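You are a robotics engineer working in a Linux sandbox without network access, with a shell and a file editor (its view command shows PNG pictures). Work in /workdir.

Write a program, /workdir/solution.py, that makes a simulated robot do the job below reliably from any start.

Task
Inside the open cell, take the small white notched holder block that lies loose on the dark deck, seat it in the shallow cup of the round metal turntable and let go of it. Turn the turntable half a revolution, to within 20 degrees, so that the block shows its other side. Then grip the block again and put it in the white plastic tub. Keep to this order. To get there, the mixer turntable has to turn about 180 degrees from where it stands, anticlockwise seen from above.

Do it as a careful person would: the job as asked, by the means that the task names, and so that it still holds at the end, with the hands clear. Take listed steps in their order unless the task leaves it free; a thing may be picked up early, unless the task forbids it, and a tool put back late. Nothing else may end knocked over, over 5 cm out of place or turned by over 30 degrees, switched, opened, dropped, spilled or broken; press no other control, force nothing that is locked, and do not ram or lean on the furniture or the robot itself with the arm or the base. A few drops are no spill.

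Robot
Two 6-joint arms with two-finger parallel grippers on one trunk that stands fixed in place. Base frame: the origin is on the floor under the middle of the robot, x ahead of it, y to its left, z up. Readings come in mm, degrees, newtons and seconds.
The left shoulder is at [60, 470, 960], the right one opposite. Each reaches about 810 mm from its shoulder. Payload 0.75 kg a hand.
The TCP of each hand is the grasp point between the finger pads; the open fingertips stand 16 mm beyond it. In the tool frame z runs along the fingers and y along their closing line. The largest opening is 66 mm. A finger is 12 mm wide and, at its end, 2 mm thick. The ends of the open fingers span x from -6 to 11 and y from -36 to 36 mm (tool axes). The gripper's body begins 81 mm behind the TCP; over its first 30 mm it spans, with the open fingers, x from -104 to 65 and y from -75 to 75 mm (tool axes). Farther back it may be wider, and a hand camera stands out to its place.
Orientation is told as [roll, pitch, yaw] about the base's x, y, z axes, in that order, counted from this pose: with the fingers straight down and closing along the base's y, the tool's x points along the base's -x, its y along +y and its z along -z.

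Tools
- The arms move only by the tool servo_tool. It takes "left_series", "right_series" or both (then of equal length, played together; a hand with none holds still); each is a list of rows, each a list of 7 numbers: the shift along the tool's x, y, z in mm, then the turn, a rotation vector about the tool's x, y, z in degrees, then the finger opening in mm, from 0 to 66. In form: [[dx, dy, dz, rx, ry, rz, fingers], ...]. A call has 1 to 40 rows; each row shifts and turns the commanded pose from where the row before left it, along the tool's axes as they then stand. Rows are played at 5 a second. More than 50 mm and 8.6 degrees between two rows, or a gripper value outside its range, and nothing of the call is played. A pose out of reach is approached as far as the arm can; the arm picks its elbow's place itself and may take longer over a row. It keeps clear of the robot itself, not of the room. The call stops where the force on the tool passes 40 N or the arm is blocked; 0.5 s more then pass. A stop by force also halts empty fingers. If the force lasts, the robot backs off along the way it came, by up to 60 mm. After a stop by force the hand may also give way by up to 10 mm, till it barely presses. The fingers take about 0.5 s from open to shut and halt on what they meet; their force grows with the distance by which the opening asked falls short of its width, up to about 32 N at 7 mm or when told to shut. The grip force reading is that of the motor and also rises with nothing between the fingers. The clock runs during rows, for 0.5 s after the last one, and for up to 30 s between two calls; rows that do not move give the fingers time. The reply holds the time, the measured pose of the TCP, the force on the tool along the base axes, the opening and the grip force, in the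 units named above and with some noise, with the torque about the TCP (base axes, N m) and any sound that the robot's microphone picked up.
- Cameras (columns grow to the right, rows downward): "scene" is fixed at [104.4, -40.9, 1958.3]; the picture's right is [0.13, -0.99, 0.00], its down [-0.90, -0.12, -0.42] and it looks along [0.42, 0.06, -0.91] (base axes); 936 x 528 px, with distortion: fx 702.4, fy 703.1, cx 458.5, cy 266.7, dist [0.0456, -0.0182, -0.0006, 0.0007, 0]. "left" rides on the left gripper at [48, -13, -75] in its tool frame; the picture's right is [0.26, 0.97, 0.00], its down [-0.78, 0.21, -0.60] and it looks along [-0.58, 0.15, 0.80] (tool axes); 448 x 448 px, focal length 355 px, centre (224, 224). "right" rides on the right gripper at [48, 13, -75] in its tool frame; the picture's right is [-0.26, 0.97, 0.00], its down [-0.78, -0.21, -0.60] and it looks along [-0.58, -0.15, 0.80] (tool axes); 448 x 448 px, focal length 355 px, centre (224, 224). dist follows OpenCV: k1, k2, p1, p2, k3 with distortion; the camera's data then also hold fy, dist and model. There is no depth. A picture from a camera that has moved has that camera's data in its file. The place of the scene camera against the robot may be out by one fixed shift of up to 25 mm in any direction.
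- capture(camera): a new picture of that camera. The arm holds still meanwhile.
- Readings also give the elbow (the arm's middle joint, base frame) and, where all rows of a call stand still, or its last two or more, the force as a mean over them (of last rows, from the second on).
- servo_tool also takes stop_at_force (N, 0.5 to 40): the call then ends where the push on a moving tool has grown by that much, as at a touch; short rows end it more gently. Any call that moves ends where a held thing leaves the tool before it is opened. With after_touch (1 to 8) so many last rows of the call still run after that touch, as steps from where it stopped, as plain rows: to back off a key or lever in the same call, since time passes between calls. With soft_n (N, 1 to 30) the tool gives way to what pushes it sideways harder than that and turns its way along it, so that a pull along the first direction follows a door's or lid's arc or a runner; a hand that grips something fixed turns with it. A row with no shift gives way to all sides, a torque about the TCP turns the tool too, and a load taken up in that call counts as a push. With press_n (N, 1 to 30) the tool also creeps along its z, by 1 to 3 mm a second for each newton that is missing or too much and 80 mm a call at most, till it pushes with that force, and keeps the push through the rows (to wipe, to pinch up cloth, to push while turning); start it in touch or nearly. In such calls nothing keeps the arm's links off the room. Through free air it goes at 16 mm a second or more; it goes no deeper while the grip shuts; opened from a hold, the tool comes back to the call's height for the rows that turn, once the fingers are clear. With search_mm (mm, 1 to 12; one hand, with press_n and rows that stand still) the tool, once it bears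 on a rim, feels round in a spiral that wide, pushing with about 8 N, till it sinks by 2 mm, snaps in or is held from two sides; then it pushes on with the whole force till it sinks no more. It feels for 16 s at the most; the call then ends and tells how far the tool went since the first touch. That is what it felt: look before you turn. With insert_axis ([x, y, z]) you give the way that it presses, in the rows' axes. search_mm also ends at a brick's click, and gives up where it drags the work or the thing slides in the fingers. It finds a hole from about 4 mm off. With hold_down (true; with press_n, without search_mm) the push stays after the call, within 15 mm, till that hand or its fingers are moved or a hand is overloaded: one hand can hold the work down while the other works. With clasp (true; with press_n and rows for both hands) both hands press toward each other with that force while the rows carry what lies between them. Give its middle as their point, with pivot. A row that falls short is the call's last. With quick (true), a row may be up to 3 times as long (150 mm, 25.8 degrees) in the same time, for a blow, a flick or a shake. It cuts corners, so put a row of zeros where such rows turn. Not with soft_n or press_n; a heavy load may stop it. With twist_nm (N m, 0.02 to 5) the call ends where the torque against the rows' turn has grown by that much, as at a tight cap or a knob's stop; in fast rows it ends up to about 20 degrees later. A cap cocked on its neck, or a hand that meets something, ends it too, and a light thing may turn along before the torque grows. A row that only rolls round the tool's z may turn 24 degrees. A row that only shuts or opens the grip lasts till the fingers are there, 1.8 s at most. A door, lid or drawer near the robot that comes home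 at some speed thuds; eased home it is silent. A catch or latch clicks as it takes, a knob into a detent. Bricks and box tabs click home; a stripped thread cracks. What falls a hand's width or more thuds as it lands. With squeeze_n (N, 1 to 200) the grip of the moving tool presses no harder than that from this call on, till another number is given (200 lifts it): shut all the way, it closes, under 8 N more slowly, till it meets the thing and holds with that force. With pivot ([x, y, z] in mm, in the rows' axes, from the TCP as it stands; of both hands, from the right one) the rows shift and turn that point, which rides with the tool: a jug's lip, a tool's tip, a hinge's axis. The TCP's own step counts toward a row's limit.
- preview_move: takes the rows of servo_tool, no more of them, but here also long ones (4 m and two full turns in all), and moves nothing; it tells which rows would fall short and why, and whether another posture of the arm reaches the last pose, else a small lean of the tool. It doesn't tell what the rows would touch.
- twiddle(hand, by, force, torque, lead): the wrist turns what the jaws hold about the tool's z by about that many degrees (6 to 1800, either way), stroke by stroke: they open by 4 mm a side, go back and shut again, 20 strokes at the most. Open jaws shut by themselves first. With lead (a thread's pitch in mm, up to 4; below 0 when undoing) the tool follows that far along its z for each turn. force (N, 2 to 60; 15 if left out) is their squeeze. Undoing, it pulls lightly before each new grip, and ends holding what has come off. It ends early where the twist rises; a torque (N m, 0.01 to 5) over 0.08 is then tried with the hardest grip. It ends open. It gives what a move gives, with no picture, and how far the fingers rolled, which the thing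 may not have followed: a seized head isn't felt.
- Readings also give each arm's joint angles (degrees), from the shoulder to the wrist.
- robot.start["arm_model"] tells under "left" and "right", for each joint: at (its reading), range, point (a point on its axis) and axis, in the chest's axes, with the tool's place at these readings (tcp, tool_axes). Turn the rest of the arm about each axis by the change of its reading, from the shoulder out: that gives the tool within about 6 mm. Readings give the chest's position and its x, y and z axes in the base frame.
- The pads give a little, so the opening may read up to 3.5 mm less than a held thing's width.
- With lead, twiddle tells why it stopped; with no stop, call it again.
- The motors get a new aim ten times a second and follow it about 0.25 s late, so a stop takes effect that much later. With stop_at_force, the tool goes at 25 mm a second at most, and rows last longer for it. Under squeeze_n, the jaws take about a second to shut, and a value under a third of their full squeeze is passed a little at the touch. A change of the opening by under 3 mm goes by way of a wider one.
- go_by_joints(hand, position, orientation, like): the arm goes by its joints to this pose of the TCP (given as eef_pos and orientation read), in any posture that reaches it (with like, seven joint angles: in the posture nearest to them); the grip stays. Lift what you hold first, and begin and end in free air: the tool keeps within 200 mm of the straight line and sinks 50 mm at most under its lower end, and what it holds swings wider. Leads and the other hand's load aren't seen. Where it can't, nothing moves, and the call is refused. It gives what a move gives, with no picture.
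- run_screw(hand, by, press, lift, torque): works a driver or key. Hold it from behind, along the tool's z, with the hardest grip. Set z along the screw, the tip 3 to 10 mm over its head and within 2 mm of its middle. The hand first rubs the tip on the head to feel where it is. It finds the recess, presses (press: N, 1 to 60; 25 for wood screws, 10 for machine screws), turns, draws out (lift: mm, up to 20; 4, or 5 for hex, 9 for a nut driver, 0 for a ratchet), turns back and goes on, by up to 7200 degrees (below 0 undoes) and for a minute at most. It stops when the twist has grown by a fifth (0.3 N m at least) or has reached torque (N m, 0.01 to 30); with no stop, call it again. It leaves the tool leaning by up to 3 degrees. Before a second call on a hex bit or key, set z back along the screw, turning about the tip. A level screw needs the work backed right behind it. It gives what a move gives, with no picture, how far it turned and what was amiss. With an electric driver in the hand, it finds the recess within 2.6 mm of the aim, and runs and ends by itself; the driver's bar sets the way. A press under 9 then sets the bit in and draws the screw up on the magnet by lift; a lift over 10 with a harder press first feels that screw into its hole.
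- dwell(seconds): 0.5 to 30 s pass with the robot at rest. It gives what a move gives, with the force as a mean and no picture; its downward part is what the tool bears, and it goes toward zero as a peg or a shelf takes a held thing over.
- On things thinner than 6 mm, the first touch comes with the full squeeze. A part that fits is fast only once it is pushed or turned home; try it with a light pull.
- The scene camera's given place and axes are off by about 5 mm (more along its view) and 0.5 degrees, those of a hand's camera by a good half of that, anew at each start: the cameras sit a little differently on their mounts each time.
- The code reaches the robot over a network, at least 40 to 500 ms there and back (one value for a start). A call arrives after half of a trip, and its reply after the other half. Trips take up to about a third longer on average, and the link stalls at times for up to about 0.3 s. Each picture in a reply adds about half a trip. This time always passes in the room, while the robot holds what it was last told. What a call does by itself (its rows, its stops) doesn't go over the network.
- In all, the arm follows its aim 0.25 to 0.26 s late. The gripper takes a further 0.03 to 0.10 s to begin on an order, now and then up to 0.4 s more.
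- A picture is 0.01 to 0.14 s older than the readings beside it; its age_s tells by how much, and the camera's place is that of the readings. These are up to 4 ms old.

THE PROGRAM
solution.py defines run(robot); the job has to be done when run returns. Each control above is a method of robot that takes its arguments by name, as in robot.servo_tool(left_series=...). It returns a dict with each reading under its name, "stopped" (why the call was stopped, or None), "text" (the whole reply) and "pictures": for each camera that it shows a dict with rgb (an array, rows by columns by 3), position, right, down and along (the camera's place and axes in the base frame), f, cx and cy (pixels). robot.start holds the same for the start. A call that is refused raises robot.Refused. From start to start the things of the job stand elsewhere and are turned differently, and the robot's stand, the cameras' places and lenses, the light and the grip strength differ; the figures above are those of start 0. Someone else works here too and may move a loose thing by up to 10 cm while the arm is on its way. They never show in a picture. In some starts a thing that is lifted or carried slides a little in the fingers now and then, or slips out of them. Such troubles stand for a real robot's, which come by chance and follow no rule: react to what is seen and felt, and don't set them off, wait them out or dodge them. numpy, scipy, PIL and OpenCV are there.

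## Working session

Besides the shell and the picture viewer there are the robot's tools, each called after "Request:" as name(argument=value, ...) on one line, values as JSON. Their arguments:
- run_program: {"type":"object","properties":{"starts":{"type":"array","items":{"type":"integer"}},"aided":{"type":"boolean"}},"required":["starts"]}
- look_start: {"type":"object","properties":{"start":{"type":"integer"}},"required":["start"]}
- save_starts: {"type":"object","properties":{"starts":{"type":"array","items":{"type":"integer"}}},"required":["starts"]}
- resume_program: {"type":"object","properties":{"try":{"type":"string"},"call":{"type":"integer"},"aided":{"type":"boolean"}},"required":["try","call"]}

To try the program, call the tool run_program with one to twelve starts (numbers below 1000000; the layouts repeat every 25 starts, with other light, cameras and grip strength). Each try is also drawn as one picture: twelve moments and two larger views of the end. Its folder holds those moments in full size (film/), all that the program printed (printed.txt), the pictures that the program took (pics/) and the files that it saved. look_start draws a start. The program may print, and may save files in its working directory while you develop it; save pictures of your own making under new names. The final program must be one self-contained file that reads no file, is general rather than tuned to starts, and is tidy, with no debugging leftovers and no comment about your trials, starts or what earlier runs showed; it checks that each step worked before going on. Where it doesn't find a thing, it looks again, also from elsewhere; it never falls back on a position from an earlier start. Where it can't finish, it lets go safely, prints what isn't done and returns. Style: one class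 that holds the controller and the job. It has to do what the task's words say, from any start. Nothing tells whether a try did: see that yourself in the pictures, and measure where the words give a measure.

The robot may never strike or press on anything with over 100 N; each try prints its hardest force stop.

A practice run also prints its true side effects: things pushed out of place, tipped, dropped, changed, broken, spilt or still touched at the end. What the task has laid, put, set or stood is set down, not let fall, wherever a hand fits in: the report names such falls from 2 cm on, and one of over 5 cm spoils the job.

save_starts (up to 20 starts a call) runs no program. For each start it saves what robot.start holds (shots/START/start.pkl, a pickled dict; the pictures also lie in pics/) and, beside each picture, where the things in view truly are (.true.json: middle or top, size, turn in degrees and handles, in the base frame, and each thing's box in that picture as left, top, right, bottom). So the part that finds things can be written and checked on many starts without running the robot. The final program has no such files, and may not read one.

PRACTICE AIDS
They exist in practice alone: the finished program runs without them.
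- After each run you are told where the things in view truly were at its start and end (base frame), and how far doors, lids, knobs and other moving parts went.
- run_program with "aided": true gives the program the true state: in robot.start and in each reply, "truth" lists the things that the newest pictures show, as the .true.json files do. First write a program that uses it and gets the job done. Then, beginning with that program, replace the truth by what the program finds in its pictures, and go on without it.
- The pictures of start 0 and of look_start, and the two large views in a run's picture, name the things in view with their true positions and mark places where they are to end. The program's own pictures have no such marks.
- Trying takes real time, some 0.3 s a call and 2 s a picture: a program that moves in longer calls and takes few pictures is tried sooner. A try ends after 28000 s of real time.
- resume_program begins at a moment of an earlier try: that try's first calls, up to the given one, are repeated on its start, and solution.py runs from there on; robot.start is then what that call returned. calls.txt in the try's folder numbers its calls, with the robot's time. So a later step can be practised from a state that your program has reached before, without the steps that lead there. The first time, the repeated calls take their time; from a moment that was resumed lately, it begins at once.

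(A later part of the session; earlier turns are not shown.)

View /workdir/runs/026_start210/film.png

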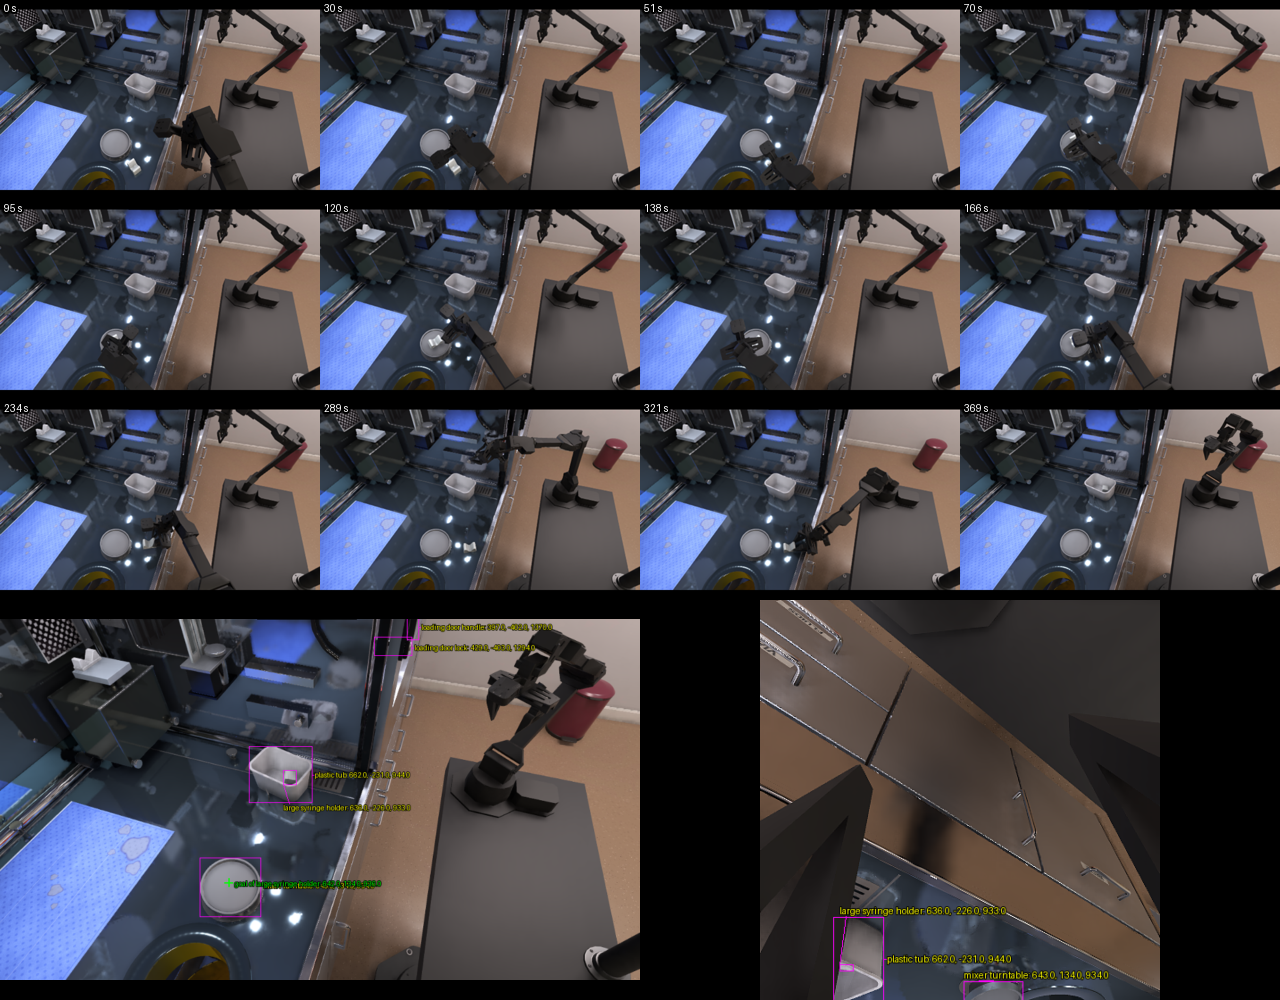

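View /workdir/runs/026_start204/film.png

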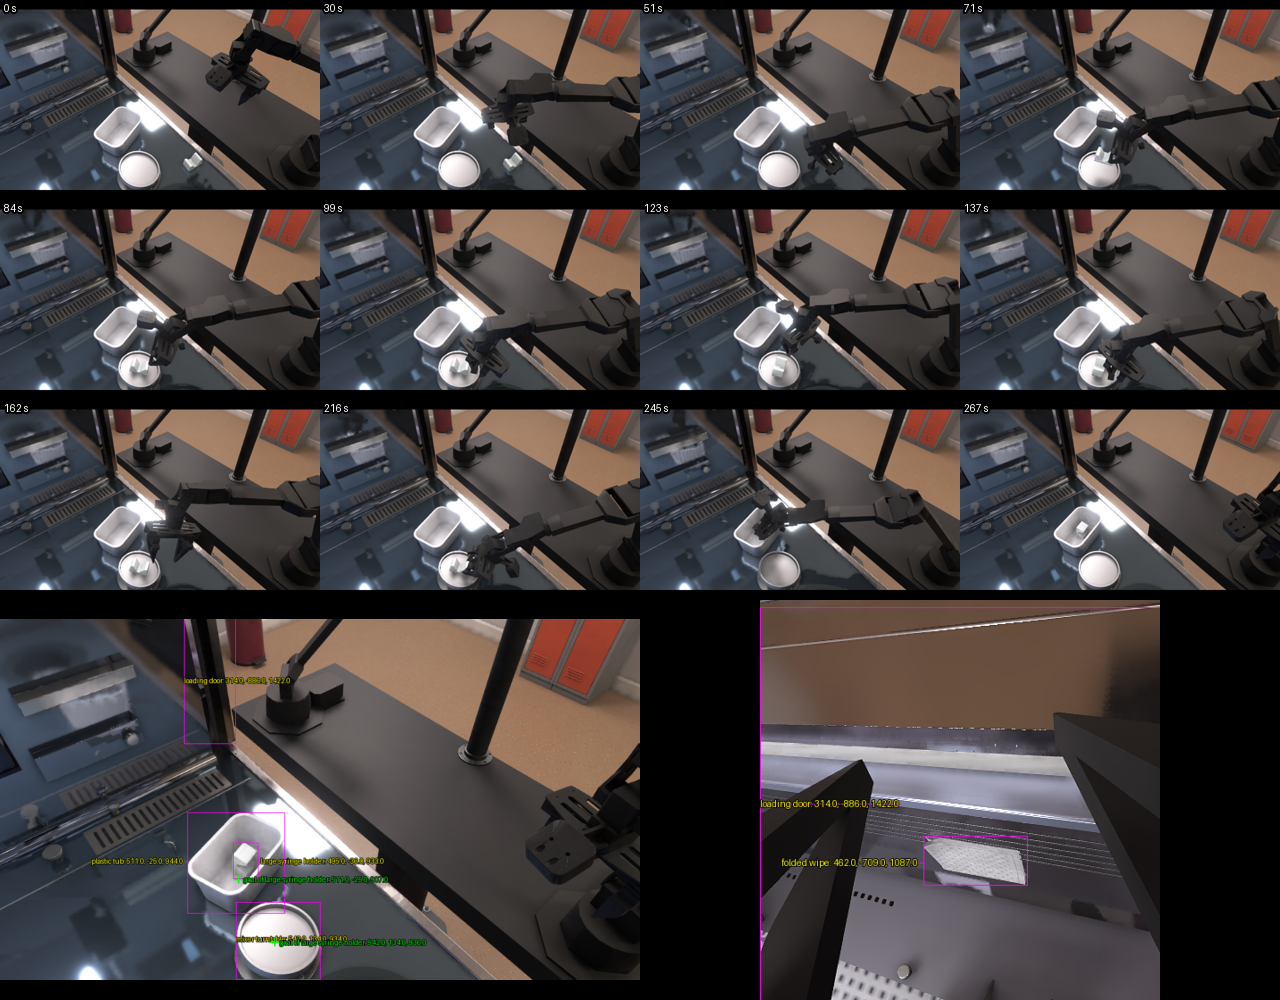

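Request:
run_program(starts=[212,213,214,215,216,217,218,219,220,221,222,223])

```text
start 212: the program ran to its end; ended at 447 s after 131 calls; force stops 0; side effects: none; picture: runs/027_start212/film.png
truly, at the start (base frame, mm): large syringe holder middle [484.0, 87.0, 916.0], turned 24.0 degrees; mixer cup top [592.0, 84.0, 936.0], turned -90.0 degrees; mixer turntable middle [593.0, 84.0, 934.0], turned to -0.0 degrees (shut 0.0, open 360.0); plastic tub middle [655.0, -58.0, 944.0], turned 98.0 degrees; loading door lock middle [379.0, -453.0, 1294.0], turned to 90.0 degrees (shut 0.0, open 90.0); loading door handle middle [347.0, -452.0, 1370.0], turned to 0.0 degrees (shut 0.0, open 90.0); folded wipe middle [512.0, -759.0, 1087.0], its own corners [[474.0, -709.0, 1085.0], [472.0, -711.0, 1086.0], [472.0, -713.0, 1086.0], [475.0, -711.0, 1087.0]], 27% lying open; loading door middle [364.0, -936.0, 1422.0], turned to 0.0 degrees (shut 0.0, open 100.0)
truly, at the end (base frame, mm): large syringe holder middle [649.0, -47.0, 933.0], turned -147.0 degrees; mixer cup top [592.0, 84.0, 936.0], turned 91.0 degrees; mixer turntable middle [593.0, 84.0, 934.0], turned to 181.1 degrees (shut 0.0, open 360.0); plastic tub middle [655.0, -58.0, 944.0], turned 98.0 degrees; loading door lock middle [379.0, -453.0, 1294.0], turned to 90.0 degrees (shut 0.0, open 90.0); loading door handle middle [347.0, -452.0, 1370.0], turned to 0.0 degrees (shut 0.0, open 90.0)
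truly, parts that move: mixer turntable turns from 0 (shut) to 360 (open) degrees: -0 at the start, -0 to 181.1 on the way, 181.1 at the end; loading door lock turns from 0 (shut) to 90 (open) degrees: 90 at the start, 90 to 90 on the way, 90 at the end; loading door handle turns from 0 (shut) to 90 (open) degrees: 0 at the start, 0 to 0 on the way, 0 at the end; loading door turns from 0 (shut) to 100 (open) degrees: 0 at the start, 0 to 0 on the way, 0 at the end
Done: find the turntable and the tub.
Trying again: the block has slipped out of the fingers.
Done: seat the block in the cup.
The turntable has turned by 91 degrees.
The turntable has turned by 181 degrees.
Done: turn the turntable by half a revolution.
Done: put the block in the tub.

start 213: the program ran to its end; ended at 362 s after 113 calls; force stops 0; side effects: none; picture: runs/027_start213/film.png
truly, at the start (base frame, mm): large syringe holder middle [419.0, 203.0, 916.0], turned 59.0 degrees; mixer cup top [592.0, 184.0, 936.0], turned -90.0 degrees; mixer turntable middle [593.0, 184.0, 934.0], turned to -0.0 degrees (shut 0.0, open 360.0); plastic tub middle [703.0, -120.0, 944.0], turned -68.0 degrees; folded wipe middle [512.0, -659.0, 1087.0], its own corners [[474.0, -609.0, 1085.0], [472.0, -611.0, 1086.0], [472.0, -613.0, 1086.0], [475.0, -611.0, 1087.0]], 27% lying open; loading door middle [364.0, -836.0, 1422.0], turned to 0.0 degrees (shut 0.0, open 100.0)
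truly, at the end (base frame, mm): large syringe holder middle [672.0, -107.0, 933.0], turned 31.0 degrees; mixer cup top [592.0, 184.0, 936.0], turned 91.0 degrees; mixer turntable middle [593.0, 184.0, 934.0], turned to 180.9 degrees (shut 0.0, open 360.0); plastic tub middle [703.0, -120.0, 944.0], turned -68.0 degrees
truly, parts that move: mixer turntable turns from 0 (shut) to 360 (open) degrees: -0 at the start, -0.1 to 180.9 on the way, 180.9 at the end; loading door turns from 0 (shut) to 100 (open) degrees: 0 at the start, 0 to 0 on the way, 0 at the end
Done: find the turntable and the tub.
Done: seat the block in the cup.
The turntable has turned by 90 degrees.
The turntable has turned by 180 degrees.
Done: turn the turntable by half a revolution.
Done: put the block in the tub.

start 214: the program ran to its end; ended at 352 s after 107 calls; force stops 0; side effects: none; picture: runs/027_start214/film.png
truly, at the start (base frame, mm): large syringe holder middle [456.0, 357.0, 916.0], turned 126.0 degrees; mixer cup top [592.0, 134.0, 936.0], turned -90.0 degrees; mixer turntable middle [593.0, 134.0, 934.0], turned to -0.0 degrees (shut 0.0, open 360.0); plastic tub middle [501.0, -185.0, 944.0], turned -105.0 degrees; folded wipe middle [512.0, -709.0, 1087.0], its own corners [[474.0, -659.0, 1085.0], [472.0, -661.0, 1086.0], [472.0, -663.0, 1086.0], [475.0, -661.0, 1087.0]], 27% lying open; loading door lock middle [379.0, -403.0, 1294.0], turned to 90.0 degrees (shut 0.0, open 90.0); loading door handle middle [347.0, -402.0, 1370.0], turned to 0.0 degrees (shut 0.0, open 90.0); loading door middle [364.0, -886.0, 1422.0], turned to 0.0 degrees (shut 0.0, open 100.0)
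truly, at the end (base frame, mm): large syringe holder middle [501.0, -192.0, 920.0], turned 163.0 degrees; mixer cup top [592.0, 134.0, 936.0], turned 91.0 degrees; mixer turntable middle [593.0, 134.0, 934.0], turned to 181.6 degrees (shut 0.0, open 360.0); plastic tub middle [501.0, -185.0, 944.0], turned -105.0 degrees; loading door lock middle [379.0, -403.0, 1294.0], turned to 90.0 degrees (shut 0.0, open 90.0); loading door handle middle [347.0, -402.0, 1370.0], turned to 0.0 degrees (shut 0.0, open 90.0)
truly, parts that move: mixer turntable turns from 0 (shut) to 360 (open) degrees: -0 at the start, -0 to 181.7 on the way, 181.6 at the end; loading door lock turns from 0 (shut) to 90 (open) degrees: 90 at the start, 90 to 90 on the way, 90 at the end; loading door handle turns from 0 (shut) to 90 (open) degrees: 0 at the start, 0 to 0 on the way, 0 at the end; loading door turns from 0 (shut) to 100 (open) degrees: 0 at the start, 0 to 0 on the way, 0 at the end
Done: find the turntable and the tub.
Done: seat the block in the cup.
The turntable has turned by 93 degrees.
The turntable has turned by 182 degrees.
Done: turn the turntable by half a revolution.
Done: put the block in the tub.

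start 215: the program ran to its end; ended at 318 s after 90 calls; force stops 0; side effects: none; picture: runs/027_start215/film.png
truly, at the start (base frame, mm): large syringe holder middle [360.0, 213.0, 916.0], turned 121.0 degrees; mixer cup top [542.0, 184.0, 936.0], turned -90.0 degrees; mixer turntable middle [543.0, 184.0, 934.0], turned to -0.0 degrees (shut 0.0, open 360.0); plastic tub middle [437.0, -86.0, 944.0], turned 165.0 degrees; folded wipe middle [462.0, -659.0, 1087.0], its own corners [[424.0, -609.0, 1085.0], [422.0, -611.0, 1086.0], [422.0, -613.0, 1086.0], [425.0, -611.0, 1087.0]], 27% lying open; loading door middle [314.0, -836.0, 1422.0], turned to 0.0 degrees (shut 0.0, open 100.0)
truly, at the end (base frame, mm): large syringe holder middle [406.0, -77.0, 933.0], turned 136.0 degrees; mixer cup top [542.0, 184.0, 936.0], turned 92.0 degrees; mixer turntable middle [543.0, 184.0, 934.0], turned to 182.3 degrees (shut 0.0, open 360.0); plastic tub middle [437.0, -86.0, 944.0], turned 165.0 degrees; folded wipe middle [462.0, -659.0, 1087.0], its own corners [[424.0, -609.0, 1085.0], [422.0, -611.0, 1086.0], [422.0, -613.0, 1086.0], [425.0, -611.0, 1087.0]], 27% lying open; loading door middle [314.0, -836.0, 1422.0], turned to 0.0 degrees (shut 0.0, open 100.0); left hatch lock middle [48.0, 733.0, 1150.0], turned to 0.0 degrees (shut 0.0, open 90.0)
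truly, parts that move: mixer turntable turns from 0 (shut) to 360 (open) degrees: -0 at the start, -1.6 to 182.3 on the way, 182.3 at the end; loading door turns from 0 (shut) to 100 (open) degrees: 0 at the start, 0 to 0 on the way, 0 at the end; left hatch lock turns from 0 (shut) to 90 (open) degrees: 0 at the start, 0 to 0 on the way, 0 at the end
Done: find the turntable and the tub.
Done: seat the block in the cup.
The turntable has turned by 86 degrees.
The turntable has turned by 181 degrees.
Done: turn the turntable by half a revolution.
Done: put the block in the tub.

start 216: the program ran to its end; ended at 262 s after 85 calls; force stops 0; side effects: none; picture: runs/027_start216/film.png
truly, at the start (base frame, mm): large syringe holder middle [425.0, 217.0, 916.0], turned 108.0 degrees; mixer cup top [542.0, 234.0, 936.0], turned -90.0 degrees; mixer turntable middle [543.0, 234.0, 934.0], turned to -0.0 degrees (shut 0.0, open 360.0); plastic tub middle [417.0, -33.0, 944.0], turned -13.0 degrees; folded wipe middle [462.0, -609.0, 1087.0], its own corners [[424.0, -559.0, 1085.0], [422.0, -561.0, 1086.0], [422.0, -563.0, 1086.0], [425.0, -561.0, 1087.0]], 27% lying open; loading door middle [314.0, -786.0, 1422.0], turned to 0.0 degrees (shut 0.0, open 100.0); loading door lock middle [329.0, -303.0, 1294.0], turned to 90.0 degrees (shut 0.0, open 90.0); loading door handle middle [297.0, -302.0, 1370.0], turned to 0.0 degrees (shut 0.0, open 90.0)
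truly, at the end (base frame, mm): large syringe holder middle [413.0, -25.0, 933.0], turned -90.0 degrees; mixer turntable middle [543.0, 234.0, 934.0], turned to 182.1 degrees (shut 0.0, open 360.0); plastic tub middle [417.0, -33.0, 944.0], turned -13.0 degrees; folded wipe middle [462.0, -609.0, 1087.0], its own corners [[424.0, -559.0, 1085.0], [422.0, -561.0, 1086.0], [422.0, -563.0, 1086.0], [425.0, -561.0, 1087.0]], 27% lying open; loading door middle [314.0, -786.0, 1422.0], turned to 0.0 degrees (shut 0.0, open 100.0); loading door lock middle [329.0, -303.0, 1294.0], turned to 90.0 degrees (shut 0.0, open 90.0); loading door handle middle [297.0, -302.0, 1370.0], turned to 0.0 degrees (shut 0.0, open 90.0)
truly, parts that move: mixer turntable turns from 0 (shut) to 360 (open) degrees: -0 at the start, -0 to 182.1 on the way, 182.1 at the end; loading door turns from 0 (shut) to 100 (open) degrees: 0 at the start, 0 to 0 on the way, 0 at the end; loading door lock turns from 0 (shut) to 90 (open) degrees: 90 at the start, 90 to 90 on the way, 90 at the end; loading door handle turns from 0 (shut) to 90 (open) degrees: 0 at the start, 0 to 0 on the way, 0 at the end
Done: find the turntable and the tub.
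Trying again: the block is not where it was.
Done: seat the block in the cup.
The turntable has turned by 92 degrees.
The turntable has turned by 182 degrees.
Done: turn the turntable by half a revolution.
Done: put the block in the tub.

start 217: the program ran to its end; ended at 482 s after 118 calls; force stops 0; side effects: none; picture: runs/027_start217/film.png
truly, at the start (base frame, mm): large syringe holder middle [472.0, 222.0, 916.0], turned -50.0 degrees; mixer cup top [592.0, 84.0, 936.0], turned -90.0 degrees; mixer turntable middle [593.0, 84.0, 934.0], turned to -0.0 degrees (shut 0.0, open 360.0); plastic tub middle [636.0, -102.0, 944.0], turned -161.0 degrees; loading door lock middle [379.0, -453.0, 1294.0], turned to 90.0 degrees (shut 0.0, open 90.0); loading door handle middle [347.0, -452.0, 1370.0], turned to 0.0 degrees (shut 0.0, open 90.0); folded wipe middle [512.0, -759.0, 1087.0], its own corners [[474.0, -709.0, 1085.0], [472.0, -711.0, 1086.0], [472.0, -713.0, 1086.0], [475.0, -711.0, 1087.0]], 27% lying open; loading door middle [364.0, -936.0, 1422.0], turned to 0.0 degrees (shut 0.0, open 100.0)
truly, at the end (base frame, mm): large syringe holder middle [627.0, -104.0, 933.0], turned -151.0 degrees; mixer cup top [592.0, 84.0, 936.0], turned 94.0 degrees; mixer turntable middle [593.0, 84.0, 934.0], turned to 184.2 degrees (shut 0.0, open 360.0); plastic tub middle [636.0, -102.0, 944.0], turned -161.0 degrees; loading door lock middle [379.0, -453.0, 1294.0], turned to 90.0 degrees (shut 0.0, open 90.0); loading door handle middle [347.0, -452.0, 1370.0], turned to 0.0 degrees (shut 0.0, open 90.0)
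truly, parts that move: mixer turntable turns from 0 (shut) to 360 (open) degrees: -0 at the start, -0 to 184.3 on the way, 184.2 at the end; loading door lock turns from 0 (shut) to 90 (open) degrees: 90 at the start, 90 to 90 on the way, 90 at the end; loading door handle turns from 0 (shut) to 90 (open) degrees: 0 at the start, 0 to 0 on the way, 0 at the end; loading door turns from 0 (shut) to 100 (open) degrees: 0 at the start, 0 to 0 on the way, 0 at the end
Done: find the turntable and the tub.
Done: seat the block in the cup.
The turntable has turned by 91 degrees.
The turntable has turned by 184 degrees.
Done: turn the turntable by half a revolution.
Trying again: the block is not where it was.
Done: put the block in the tub.

start 218: the program ran to its end; ended at 369 s after 110 calls; force stops 0; side effects: none; picture: runs/027_start218/film.png
truly, at the start (base frame, mm): large syringe holder middle [530.0, 239.0, 916.0], turned -126.0 degrees; mixer cup top [642.0, 134.0, 936.0], turned -90.0 degrees; mixer turntable middle [643.0, 134.0, 934.0], turned to -0.0 degrees (shut 0.0, open 360.0); plastic tub middle [549.0, -188.0, 944.0], turned 6.0 degrees; loading door lock middle [429.0, -403.0, 1294.0], turned to 90.0 degrees (shut 0.0, open 90.0); folded wipe middle [562.0, -709.0, 1087.0], its own corners [[524.0, -659.0, 1085.0], [522.0, -661.0, 1086.0], [522.0, -663.0, 1086.0], [525.0, -661.0, 1087.0]], 27% lying open; loading door middle [414.0, -886.0, 1422.0], turned to 0.0 degrees (shut 0.0, open 100.0)
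truly, at the end (base frame, mm): large syringe holder middle [563.0, -180.0, 920.0], turned -73.0 degrees; mixer cup top [642.0, 134.0, 936.0], turned 90.0 degrees; mixer turntable middle [643.0, 134.0, 934.0], turned to 179.9 degrees (shut 0.0, open 360.0); plastic tub middle [549.0, -188.0, 944.0], turned 6.0 degrees; loading door lock middle [429.0, -403.0, 1294.0], turned to 90.0 degrees (shut 0.0, open 90.0)
truly, parts that move: mixer turntable turns from 0 (shut) to 360 (open) degrees: -0 at the start, -1.5 to 180.1 on the way, 179.9 at the end; loading door lock turns from 0 (shut) to 90 (open) degrees: 90 at the start, 90 to 90 on the way, 90 at the end; loading door turns from 0 (shut) to 100 (open) degrees: 0 at the start, 0 to 0 on the way, 0 at the end
Done: find the turntable and the tub.
Done: seat the block in the cup.
The turntable has turned by 88 degrees.
The turntable has turned by 180 degrees.
Done: turn the turntable by half a revolution.
Done: put the block in the tub.

start 219: the program ran to its end; ended at 340 s after 103 calls; force stops 0; side effects: none; picture: runs/027_start219/film.png
truly, at the start (base frame, mm): large syringe holder middle [436.0, 283.0, 916.0], turned -72.0 degrees; mixer cup top [592.0, 184.0, 936.0], turned -90.0 degrees; mixer turntable middle [593.0, 184.0, 934.0], turned to -0.0 degrees (shut 0.0, open 360.0); plastic tub middle [559.0, 15.0, 944.0], turned 98.0 degrees; folded wipe middle [512.0, -659.0, 1087.0], its own corners [[474.0, -609.0, 1085.0], [472.0, -611.0, 1086.0], [472.0, -613.0, 1086.0], [475.0, -611.0, 1087.0]], 27% lying open; loading door lock middle [379.0, -353.0, 1294.0], turned to 90.0 degrees (shut 0.0, open 90.0); loading door middle [364.0, -836.0, 1422.0], turned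 to 0.0 degrees (shut 0.0, open 100.0); loading door handle middle [347.0, -352.0, 1370.0], turned to 0.0 degrees (shut 0.0, open 90.0)
truly, at the end (base frame, mm): large syringe holder middle [561.0, 12.0, 933.0], turned 175.0 degrees; mixer cup top [592.0, 184.0, 936.0], turned 90.0 degrees; mixer turntable middle [593.0, 184.0, 934.0], turned to 180.6 degrees (shut 0.0, open 360.0); plastic tub middle [559.0, 15.0, 944.0], turned 98.0 degrees; folded wipe middle [512.0, -659.0, 1087.0], its own corners [[474.0, -609.0, 1085.0], [472.0, -611.0, 1086.0], [472.0, -613.0, 1086.0], [475.0, -611.0, 1087.0]], 27% lying open; loading door lock middle [379.0, -353.0, 1294.0], turned to 90.0 degrees (shut 0.0, open 90.0); loading door middle [364.0, -836.0, 1422.0], turned to 0.0 degrees (shut 0.0, open 100.0); loading door handle middle [347.0, -352.0, 1370.0], turned to 0.0 degrees (shut 0.0, open 90.0)
truly, parts that move: mixer turntable turns from 0 (shut) to 360 (open) degrees: -0 at the start, -0.1 to 180.6 on the way, 180.6 at the end; loading door lock turns from 0 (shut) to 90 (open) degrees: 90 at the start, 90 to 90 on the way, 90 at the end; loading door turns from 0 (shut) to 100 (open) degrees: 0 at the start, 0 to 0 on the way, 0 at the end; loading door handle turns from 0 (shut) to 90 (open) degrees: 0 at the start, 0 to 0 on the way, 0 at the end
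Done: find the turntable and the tub.
Trying again: the block has slipped out of the fingers.
Trying again: the block is not where it was.
Done: seat the block in the cup.
The turntable has turned by 88 degrees.
The turntable has turned by 180 degrees.
Done: turn the turntable by half a revolution.
Done: put the block in the tub.

start 220: the program ran to its end; ended at 340 s after 105 calls; force stops 0; side effects: none; picture: runs/027_start220/film.png
truly, at the start (base frame, mm): large syringe holder middle [452.0, 182.0, 916.0], turned -4.0 degrees; mixer cup top [592.0, 184.0, 936.0], turned -90.0 degrees; mixer turntable middle [593.0, 184.0, 934.0], turned to -0.0 degrees (shut 0.0, open 360.0); plastic tub middle [478.0, -98.0, 944.0], turned -64.0 degrees; folded wipe middle [512.0, -659.0, 1087.0], its own corners [[474.0, -609.0, 1085.0], [472.0, -611.0, 1086.0], [472.0, -613.0, 1086.0], [475.0, -611.0, 1087.0]], 27% lying open; loading door lock middle [379.0, -353.0, 1294.0], turned to 90.0 degrees (shut 0.0, open 90.0); loading door middle [364.0, -836.0, 1422.0], turned to 0.0 degrees (shut 0.0, open 100.0)
truly, at the end (base frame, mm): large syringe holder middle [471.0, -73.0, 933.0], turned 128.0 degrees; mixer cup top [592.0, 184.0, 936.0], turned 90.0 degrees; mixer turntable middle [593.0, 184.0, 934.0], turned to 180.4 degrees (shut 0.0, open 360.0); plastic tub middle [478.0, -98.0, 944.0], turned -64.0 degrees; folded wipe middle [512.0, -659.0, 1087.0], its own corners [[474.0, -609.0, 1085.0], [472.0, -611.0, 1086.0], [472.0, -613.0, 1086.0], [475.0, -611.0, 1087.0]], 27% lying open; loading door lock middle [379.0, -353.0, 1294.0], turned to 90.0 degrees (shut 0.0, open 90.0); loading door middle [364.0, -836.0, 1422.0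], turned to 0.0 degrees (shut 0.0, open 100.0)
truly, parts that move: mixer turntable turns from 0 (shut) to 360 (open) degrees: -0 at the start, -0.1 to 180.4 on the way, 180.4 at the end; loading door lock turns from 0 (shut) to 90 (open) degrees: 90 at the start, 90 to 90 on the way, 90 at the end; loading door turns from 0 (shut) to 100 (open) degrees: 0 at the start, 0 to 0 on the way, 0 at the end; loading door handle turns from 0 (shut) to 90 (open) degrees: 0 at the start, 0 to 0 on the way, 0 at the end
Done: find the turntable and the tub.
Trying again: the block has slipped out of the fingers.
Done: seat the block in the cup.
The turntable has turned by 92 degrees.
The turntable has turned by 184 degrees.
Done: turn the turntable by half a revolution.
Trying again: the block is not where it was.
Done: put the block in the tub.

start 221: the program ran to its end; ended at 242 s after 81 calls; force stops 0; side effects: none; picture: runs/027_start221/film.png
truly, at the start (base frame, mm): large syringe holder middle [435.0, 209.0, 916.0], turned 175.0 degrees; mixer cup top [542.0, 184.0, 936.0], turned -90.0 degrees; mixer turntable middle [543.0, 184.0, 934.0], turned to -0.0 degrees (shut 0.0, open 360.0); plastic tub middle [504.0, 41.0, 944.0], turned -180.0 degrees; folded wipe middle [462.0, -659.0, 1087.0], its own corners [[424.0, -609.0, 1085.0], [422.0, -611.0, 1086.0], [422.0, -613.0, 1086.0], [425.0, -611.0, 1087.0]], 27% lying open; loading door middle [314.0, -836.0, 1422.0], turned to 0.0 degrees (shut 0.0, open 100.0)
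truly, at the end (base frame, mm): large syringe holder middle [511.0, 32.0, 920.0], turned 77.0 degrees; mixer cup top [542.0, 184.0, 936.0], turned 89.0 degrees; mixer turntable middle [543.0, 184.0, 934.0], turned to 179.5 degrees (shut 0.0, open 360.0); plastic tub middle [504.0, 41.0, 944.0], turned -180.0 degrees; folded wipe middle [462.0, -659.0, 1087.0], its own corners [[424.0, -609.0, 1085.0], [422.0, -611.0, 1086.0], [422.0, -613.0, 1086.0], [425.0, -611.0, 1087.0]], 27% lying open; loading door middle [314.0, -836.0, 1422.0], turned to 0.0 degrees (shut 0.0, open 100.0)
truly, parts that move: mixer turntable turns from 0 (shut) to 360 (open) degrees: -0 at the start, -3.3 to 179.5 on the way, 179.5 at the end; loading door turns from 0 (shut) to 100 (open) degrees: 0 at the start, 0 to 0 on the way, 0 at the end
Done: find the turntable and the tub.
Done: seat the block in the cup.
The turntable has turned by 90 degrees.
The turntable has turned by 182 degrees.
Done: turn the turntable by half a revolution.
Done: put the block in the tub.

start 222: the program ran to its end; ended at 311 s after 96 calls; force stops 0; side effects: none; picture: runs/027_start222/film.png
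truly, at the start (base frame, mm): large syringe holder middle [431.0, 296.0, 916.0], turned 171.0 degrees; mixer cup top [542.0, 234.0, 936.0], turned -90.0 degrees; mixer turntable middle [543.0, 234.0, 934.0], turned to -0.0 degrees (shut 0.0, open 360.0); plastic tub middle [480.0, -80.0, 944.0], turned -1.0 degrees; folded wipe middle [462.0, -609.0, 1087.0], its own corners [[424.0, -559.0, 1085.0], [422.0, -561.0, 1086.0], [422.0, -563.0, 1086.0], [425.0, -561.0, 1087.0]], 27% lying open; loading door middle [314.0, -786.0, 1422.0], turned to 0.0 degrees (shut 0.0, open 100.0); loading door lock middle [329.0, -303.0, 1294.0], turned to 90.0 degrees (shut 0.0, open 90.0)
truly, at the end (base frame, mm): large syringe holder middle [458.0, -77.0, 933.0], turned -61.0 degrees; mixer cup top [542.0, 234.0, 936.0], turned 88.0 degrees; mixer turntable middle [543.0, 234.0, 934.0], turned to 177.9 degrees (shut 0.0, open 360.0); plastic tub middle [480.0, -79.0, 944.0], turned -1.0 degrees; folded wipe middle [462.0, -609.0, 1087.0], its own corners [[424.0, -559.0, 1085.0], [422.0, -561.0, 1086.0], [422.0, -563.0, 1086.0], [425.0, -561.0, 1087.0]], 27% lying open; loading door middle [314.0, -786.0, 1422.0], turned to 0.0 degrees (shut 0.0, open 100.0); loading door lock middle [329.0, -303.0, 1294.0], turned to 90.0 degrees (shut 0.0, open 90.0)
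truly, parts that move: mixer turntable turns from 0 (shut) to 360 (open) degrees: -0 at the start, -0 to 178 on the way, 177.9 at the end; loading door turns from 0 (shut) to 100 (open) degrees: 0 at the start, 0 to 0 on the way, 0 at the end; loading door lock turns from 0 (shut) to 90 (open) degrees: 90 at the start, 90 to 90 on the way, 90 at the end
Done: find the turntable and the tub.
Done: seat the block in the cup.
The turntable has turned by 89 degrees.
The turntable has turned by 177 degrees.
Done: turn the turntable by half a revolution.
Trying again: the block has slipped out of the fingers.
Done: put the block in the tub.

start 223: the program ran to its end; ended at 454 s after 161 calls; force stops 10, the hardest at 40 N; side effects: none; picture: runs/027_start223/film.png
truly, at the start (base frame, mm): large syringe holder middle [512.0, 304.0, 916.0], turned -172.0 degrees; mixer cup top [692.0, 84.0, 936.0], turned -90.0 degrees; mixer turntable middle [693.0, 84.0, 934.0], turned to -0.0 degrees (shut 0.0, open 360.0); plastic tub middle [721.0, -153.0, 944.0], turned -143.0 degrees
truly, at the end (base frame, mm): large syringe holder middle [708.0, -175.0, 933.0], turned 20.0 degrees; mixer cup top [692.0, 84.0, 936.0], turned 90.0 degrees; mixer turntable middle [693.0, 84.0, 934.0], turned to 180.1 degrees (shut 0.0, open 360.0); plastic tub middle [721.0, -152.0, 944.0], turned -143.0 degrees; left hatch lock middle [198.0, 633.0, 1150.0], turned to 0.0 degrees (shut 0.0, open 90.0); glass hatch middle [-24.0, 681.0, 1079.0], turned to -0.0 degrees (shut 0.0, open 160.0)
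truly, parts that move: mixer turntable turns from 0 (shut) to 360 (open) degrees: -0 at the start, -0.3 to 180.1 on the way, 180.1 at the end; left hatch lock turns from 0 (shut) to 90 (open) degrees: 0 at the start, 0 to 0 on the way, 0 at the end; glass hatch turns from 0 (shut) to 160 (open) degrees: -0 at the start, -0 to -0 on the way, -0 at the end
Done: find the turntable and the tub.
Done: seat the block in the cup.
The turntable has turned by 50 degrees.
The turntable has turned by 100 degrees.
Trying again: the arm was stopped: stopped in row 6 (left hand): the force on the tool passed its limit at 40 N (the readings are from after the stop); the commanded pose is now the measured one.
The turntable has turned by 111 degrees.
The turntable has turned by 160 degrees.
The turntable has turned by 180 degrees.
Done: turn the turntable by half a revolution.
Done: put the block in the tub.
```

```bash
cd /workdir; cat runs/027_start222/calls.txt | cut -c1-170 | tail -42
```

```text
55 156.6 s servo_tool
56 160.0 s servo_tool
57 160.2 s capture
58 162.7 s servo_tool
59 162.8 s capture
60 196.1 s servo_tool
61 196.3 s capture
62 200.9 s servo_tool
63 201.0 s capture
64 204.2 s servo_tool
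65 204.3 s capture
66 206.1 s servo_tool
67 206.2 s capture
68 209.8 s servo_tool
69 211.2 s servo_tool
70 212.6 s servo_tool
71 215.5 s servo_tool
72 215.7 s capture
73 218.6 s servo_tool
74 218.7 s capture
75 256.4 s servo_tool
76 256.5 s capture
77 261.2 s servo_tool
78 261.3 s capture
79 264.5 s servo_tool
80 264.6 s capture
81 266.6 s servo_tool
82 266.7 s capture
83 271.0 s servo_tool
84 271.1 s capture
85 281.9 s servo_tool
86 282.0 s capture
87 286.4 s servo_tool
88 286.5 s capture
89 290.4 s servo_tool
90 291.8 s servo_tool
91 296.9 s servo_tool
92 298.3 s servo_tool
93 298.4 s capture
94 303.8 s servo_tool
95 303.9 s capture
96 310.7 s servo_tool
```

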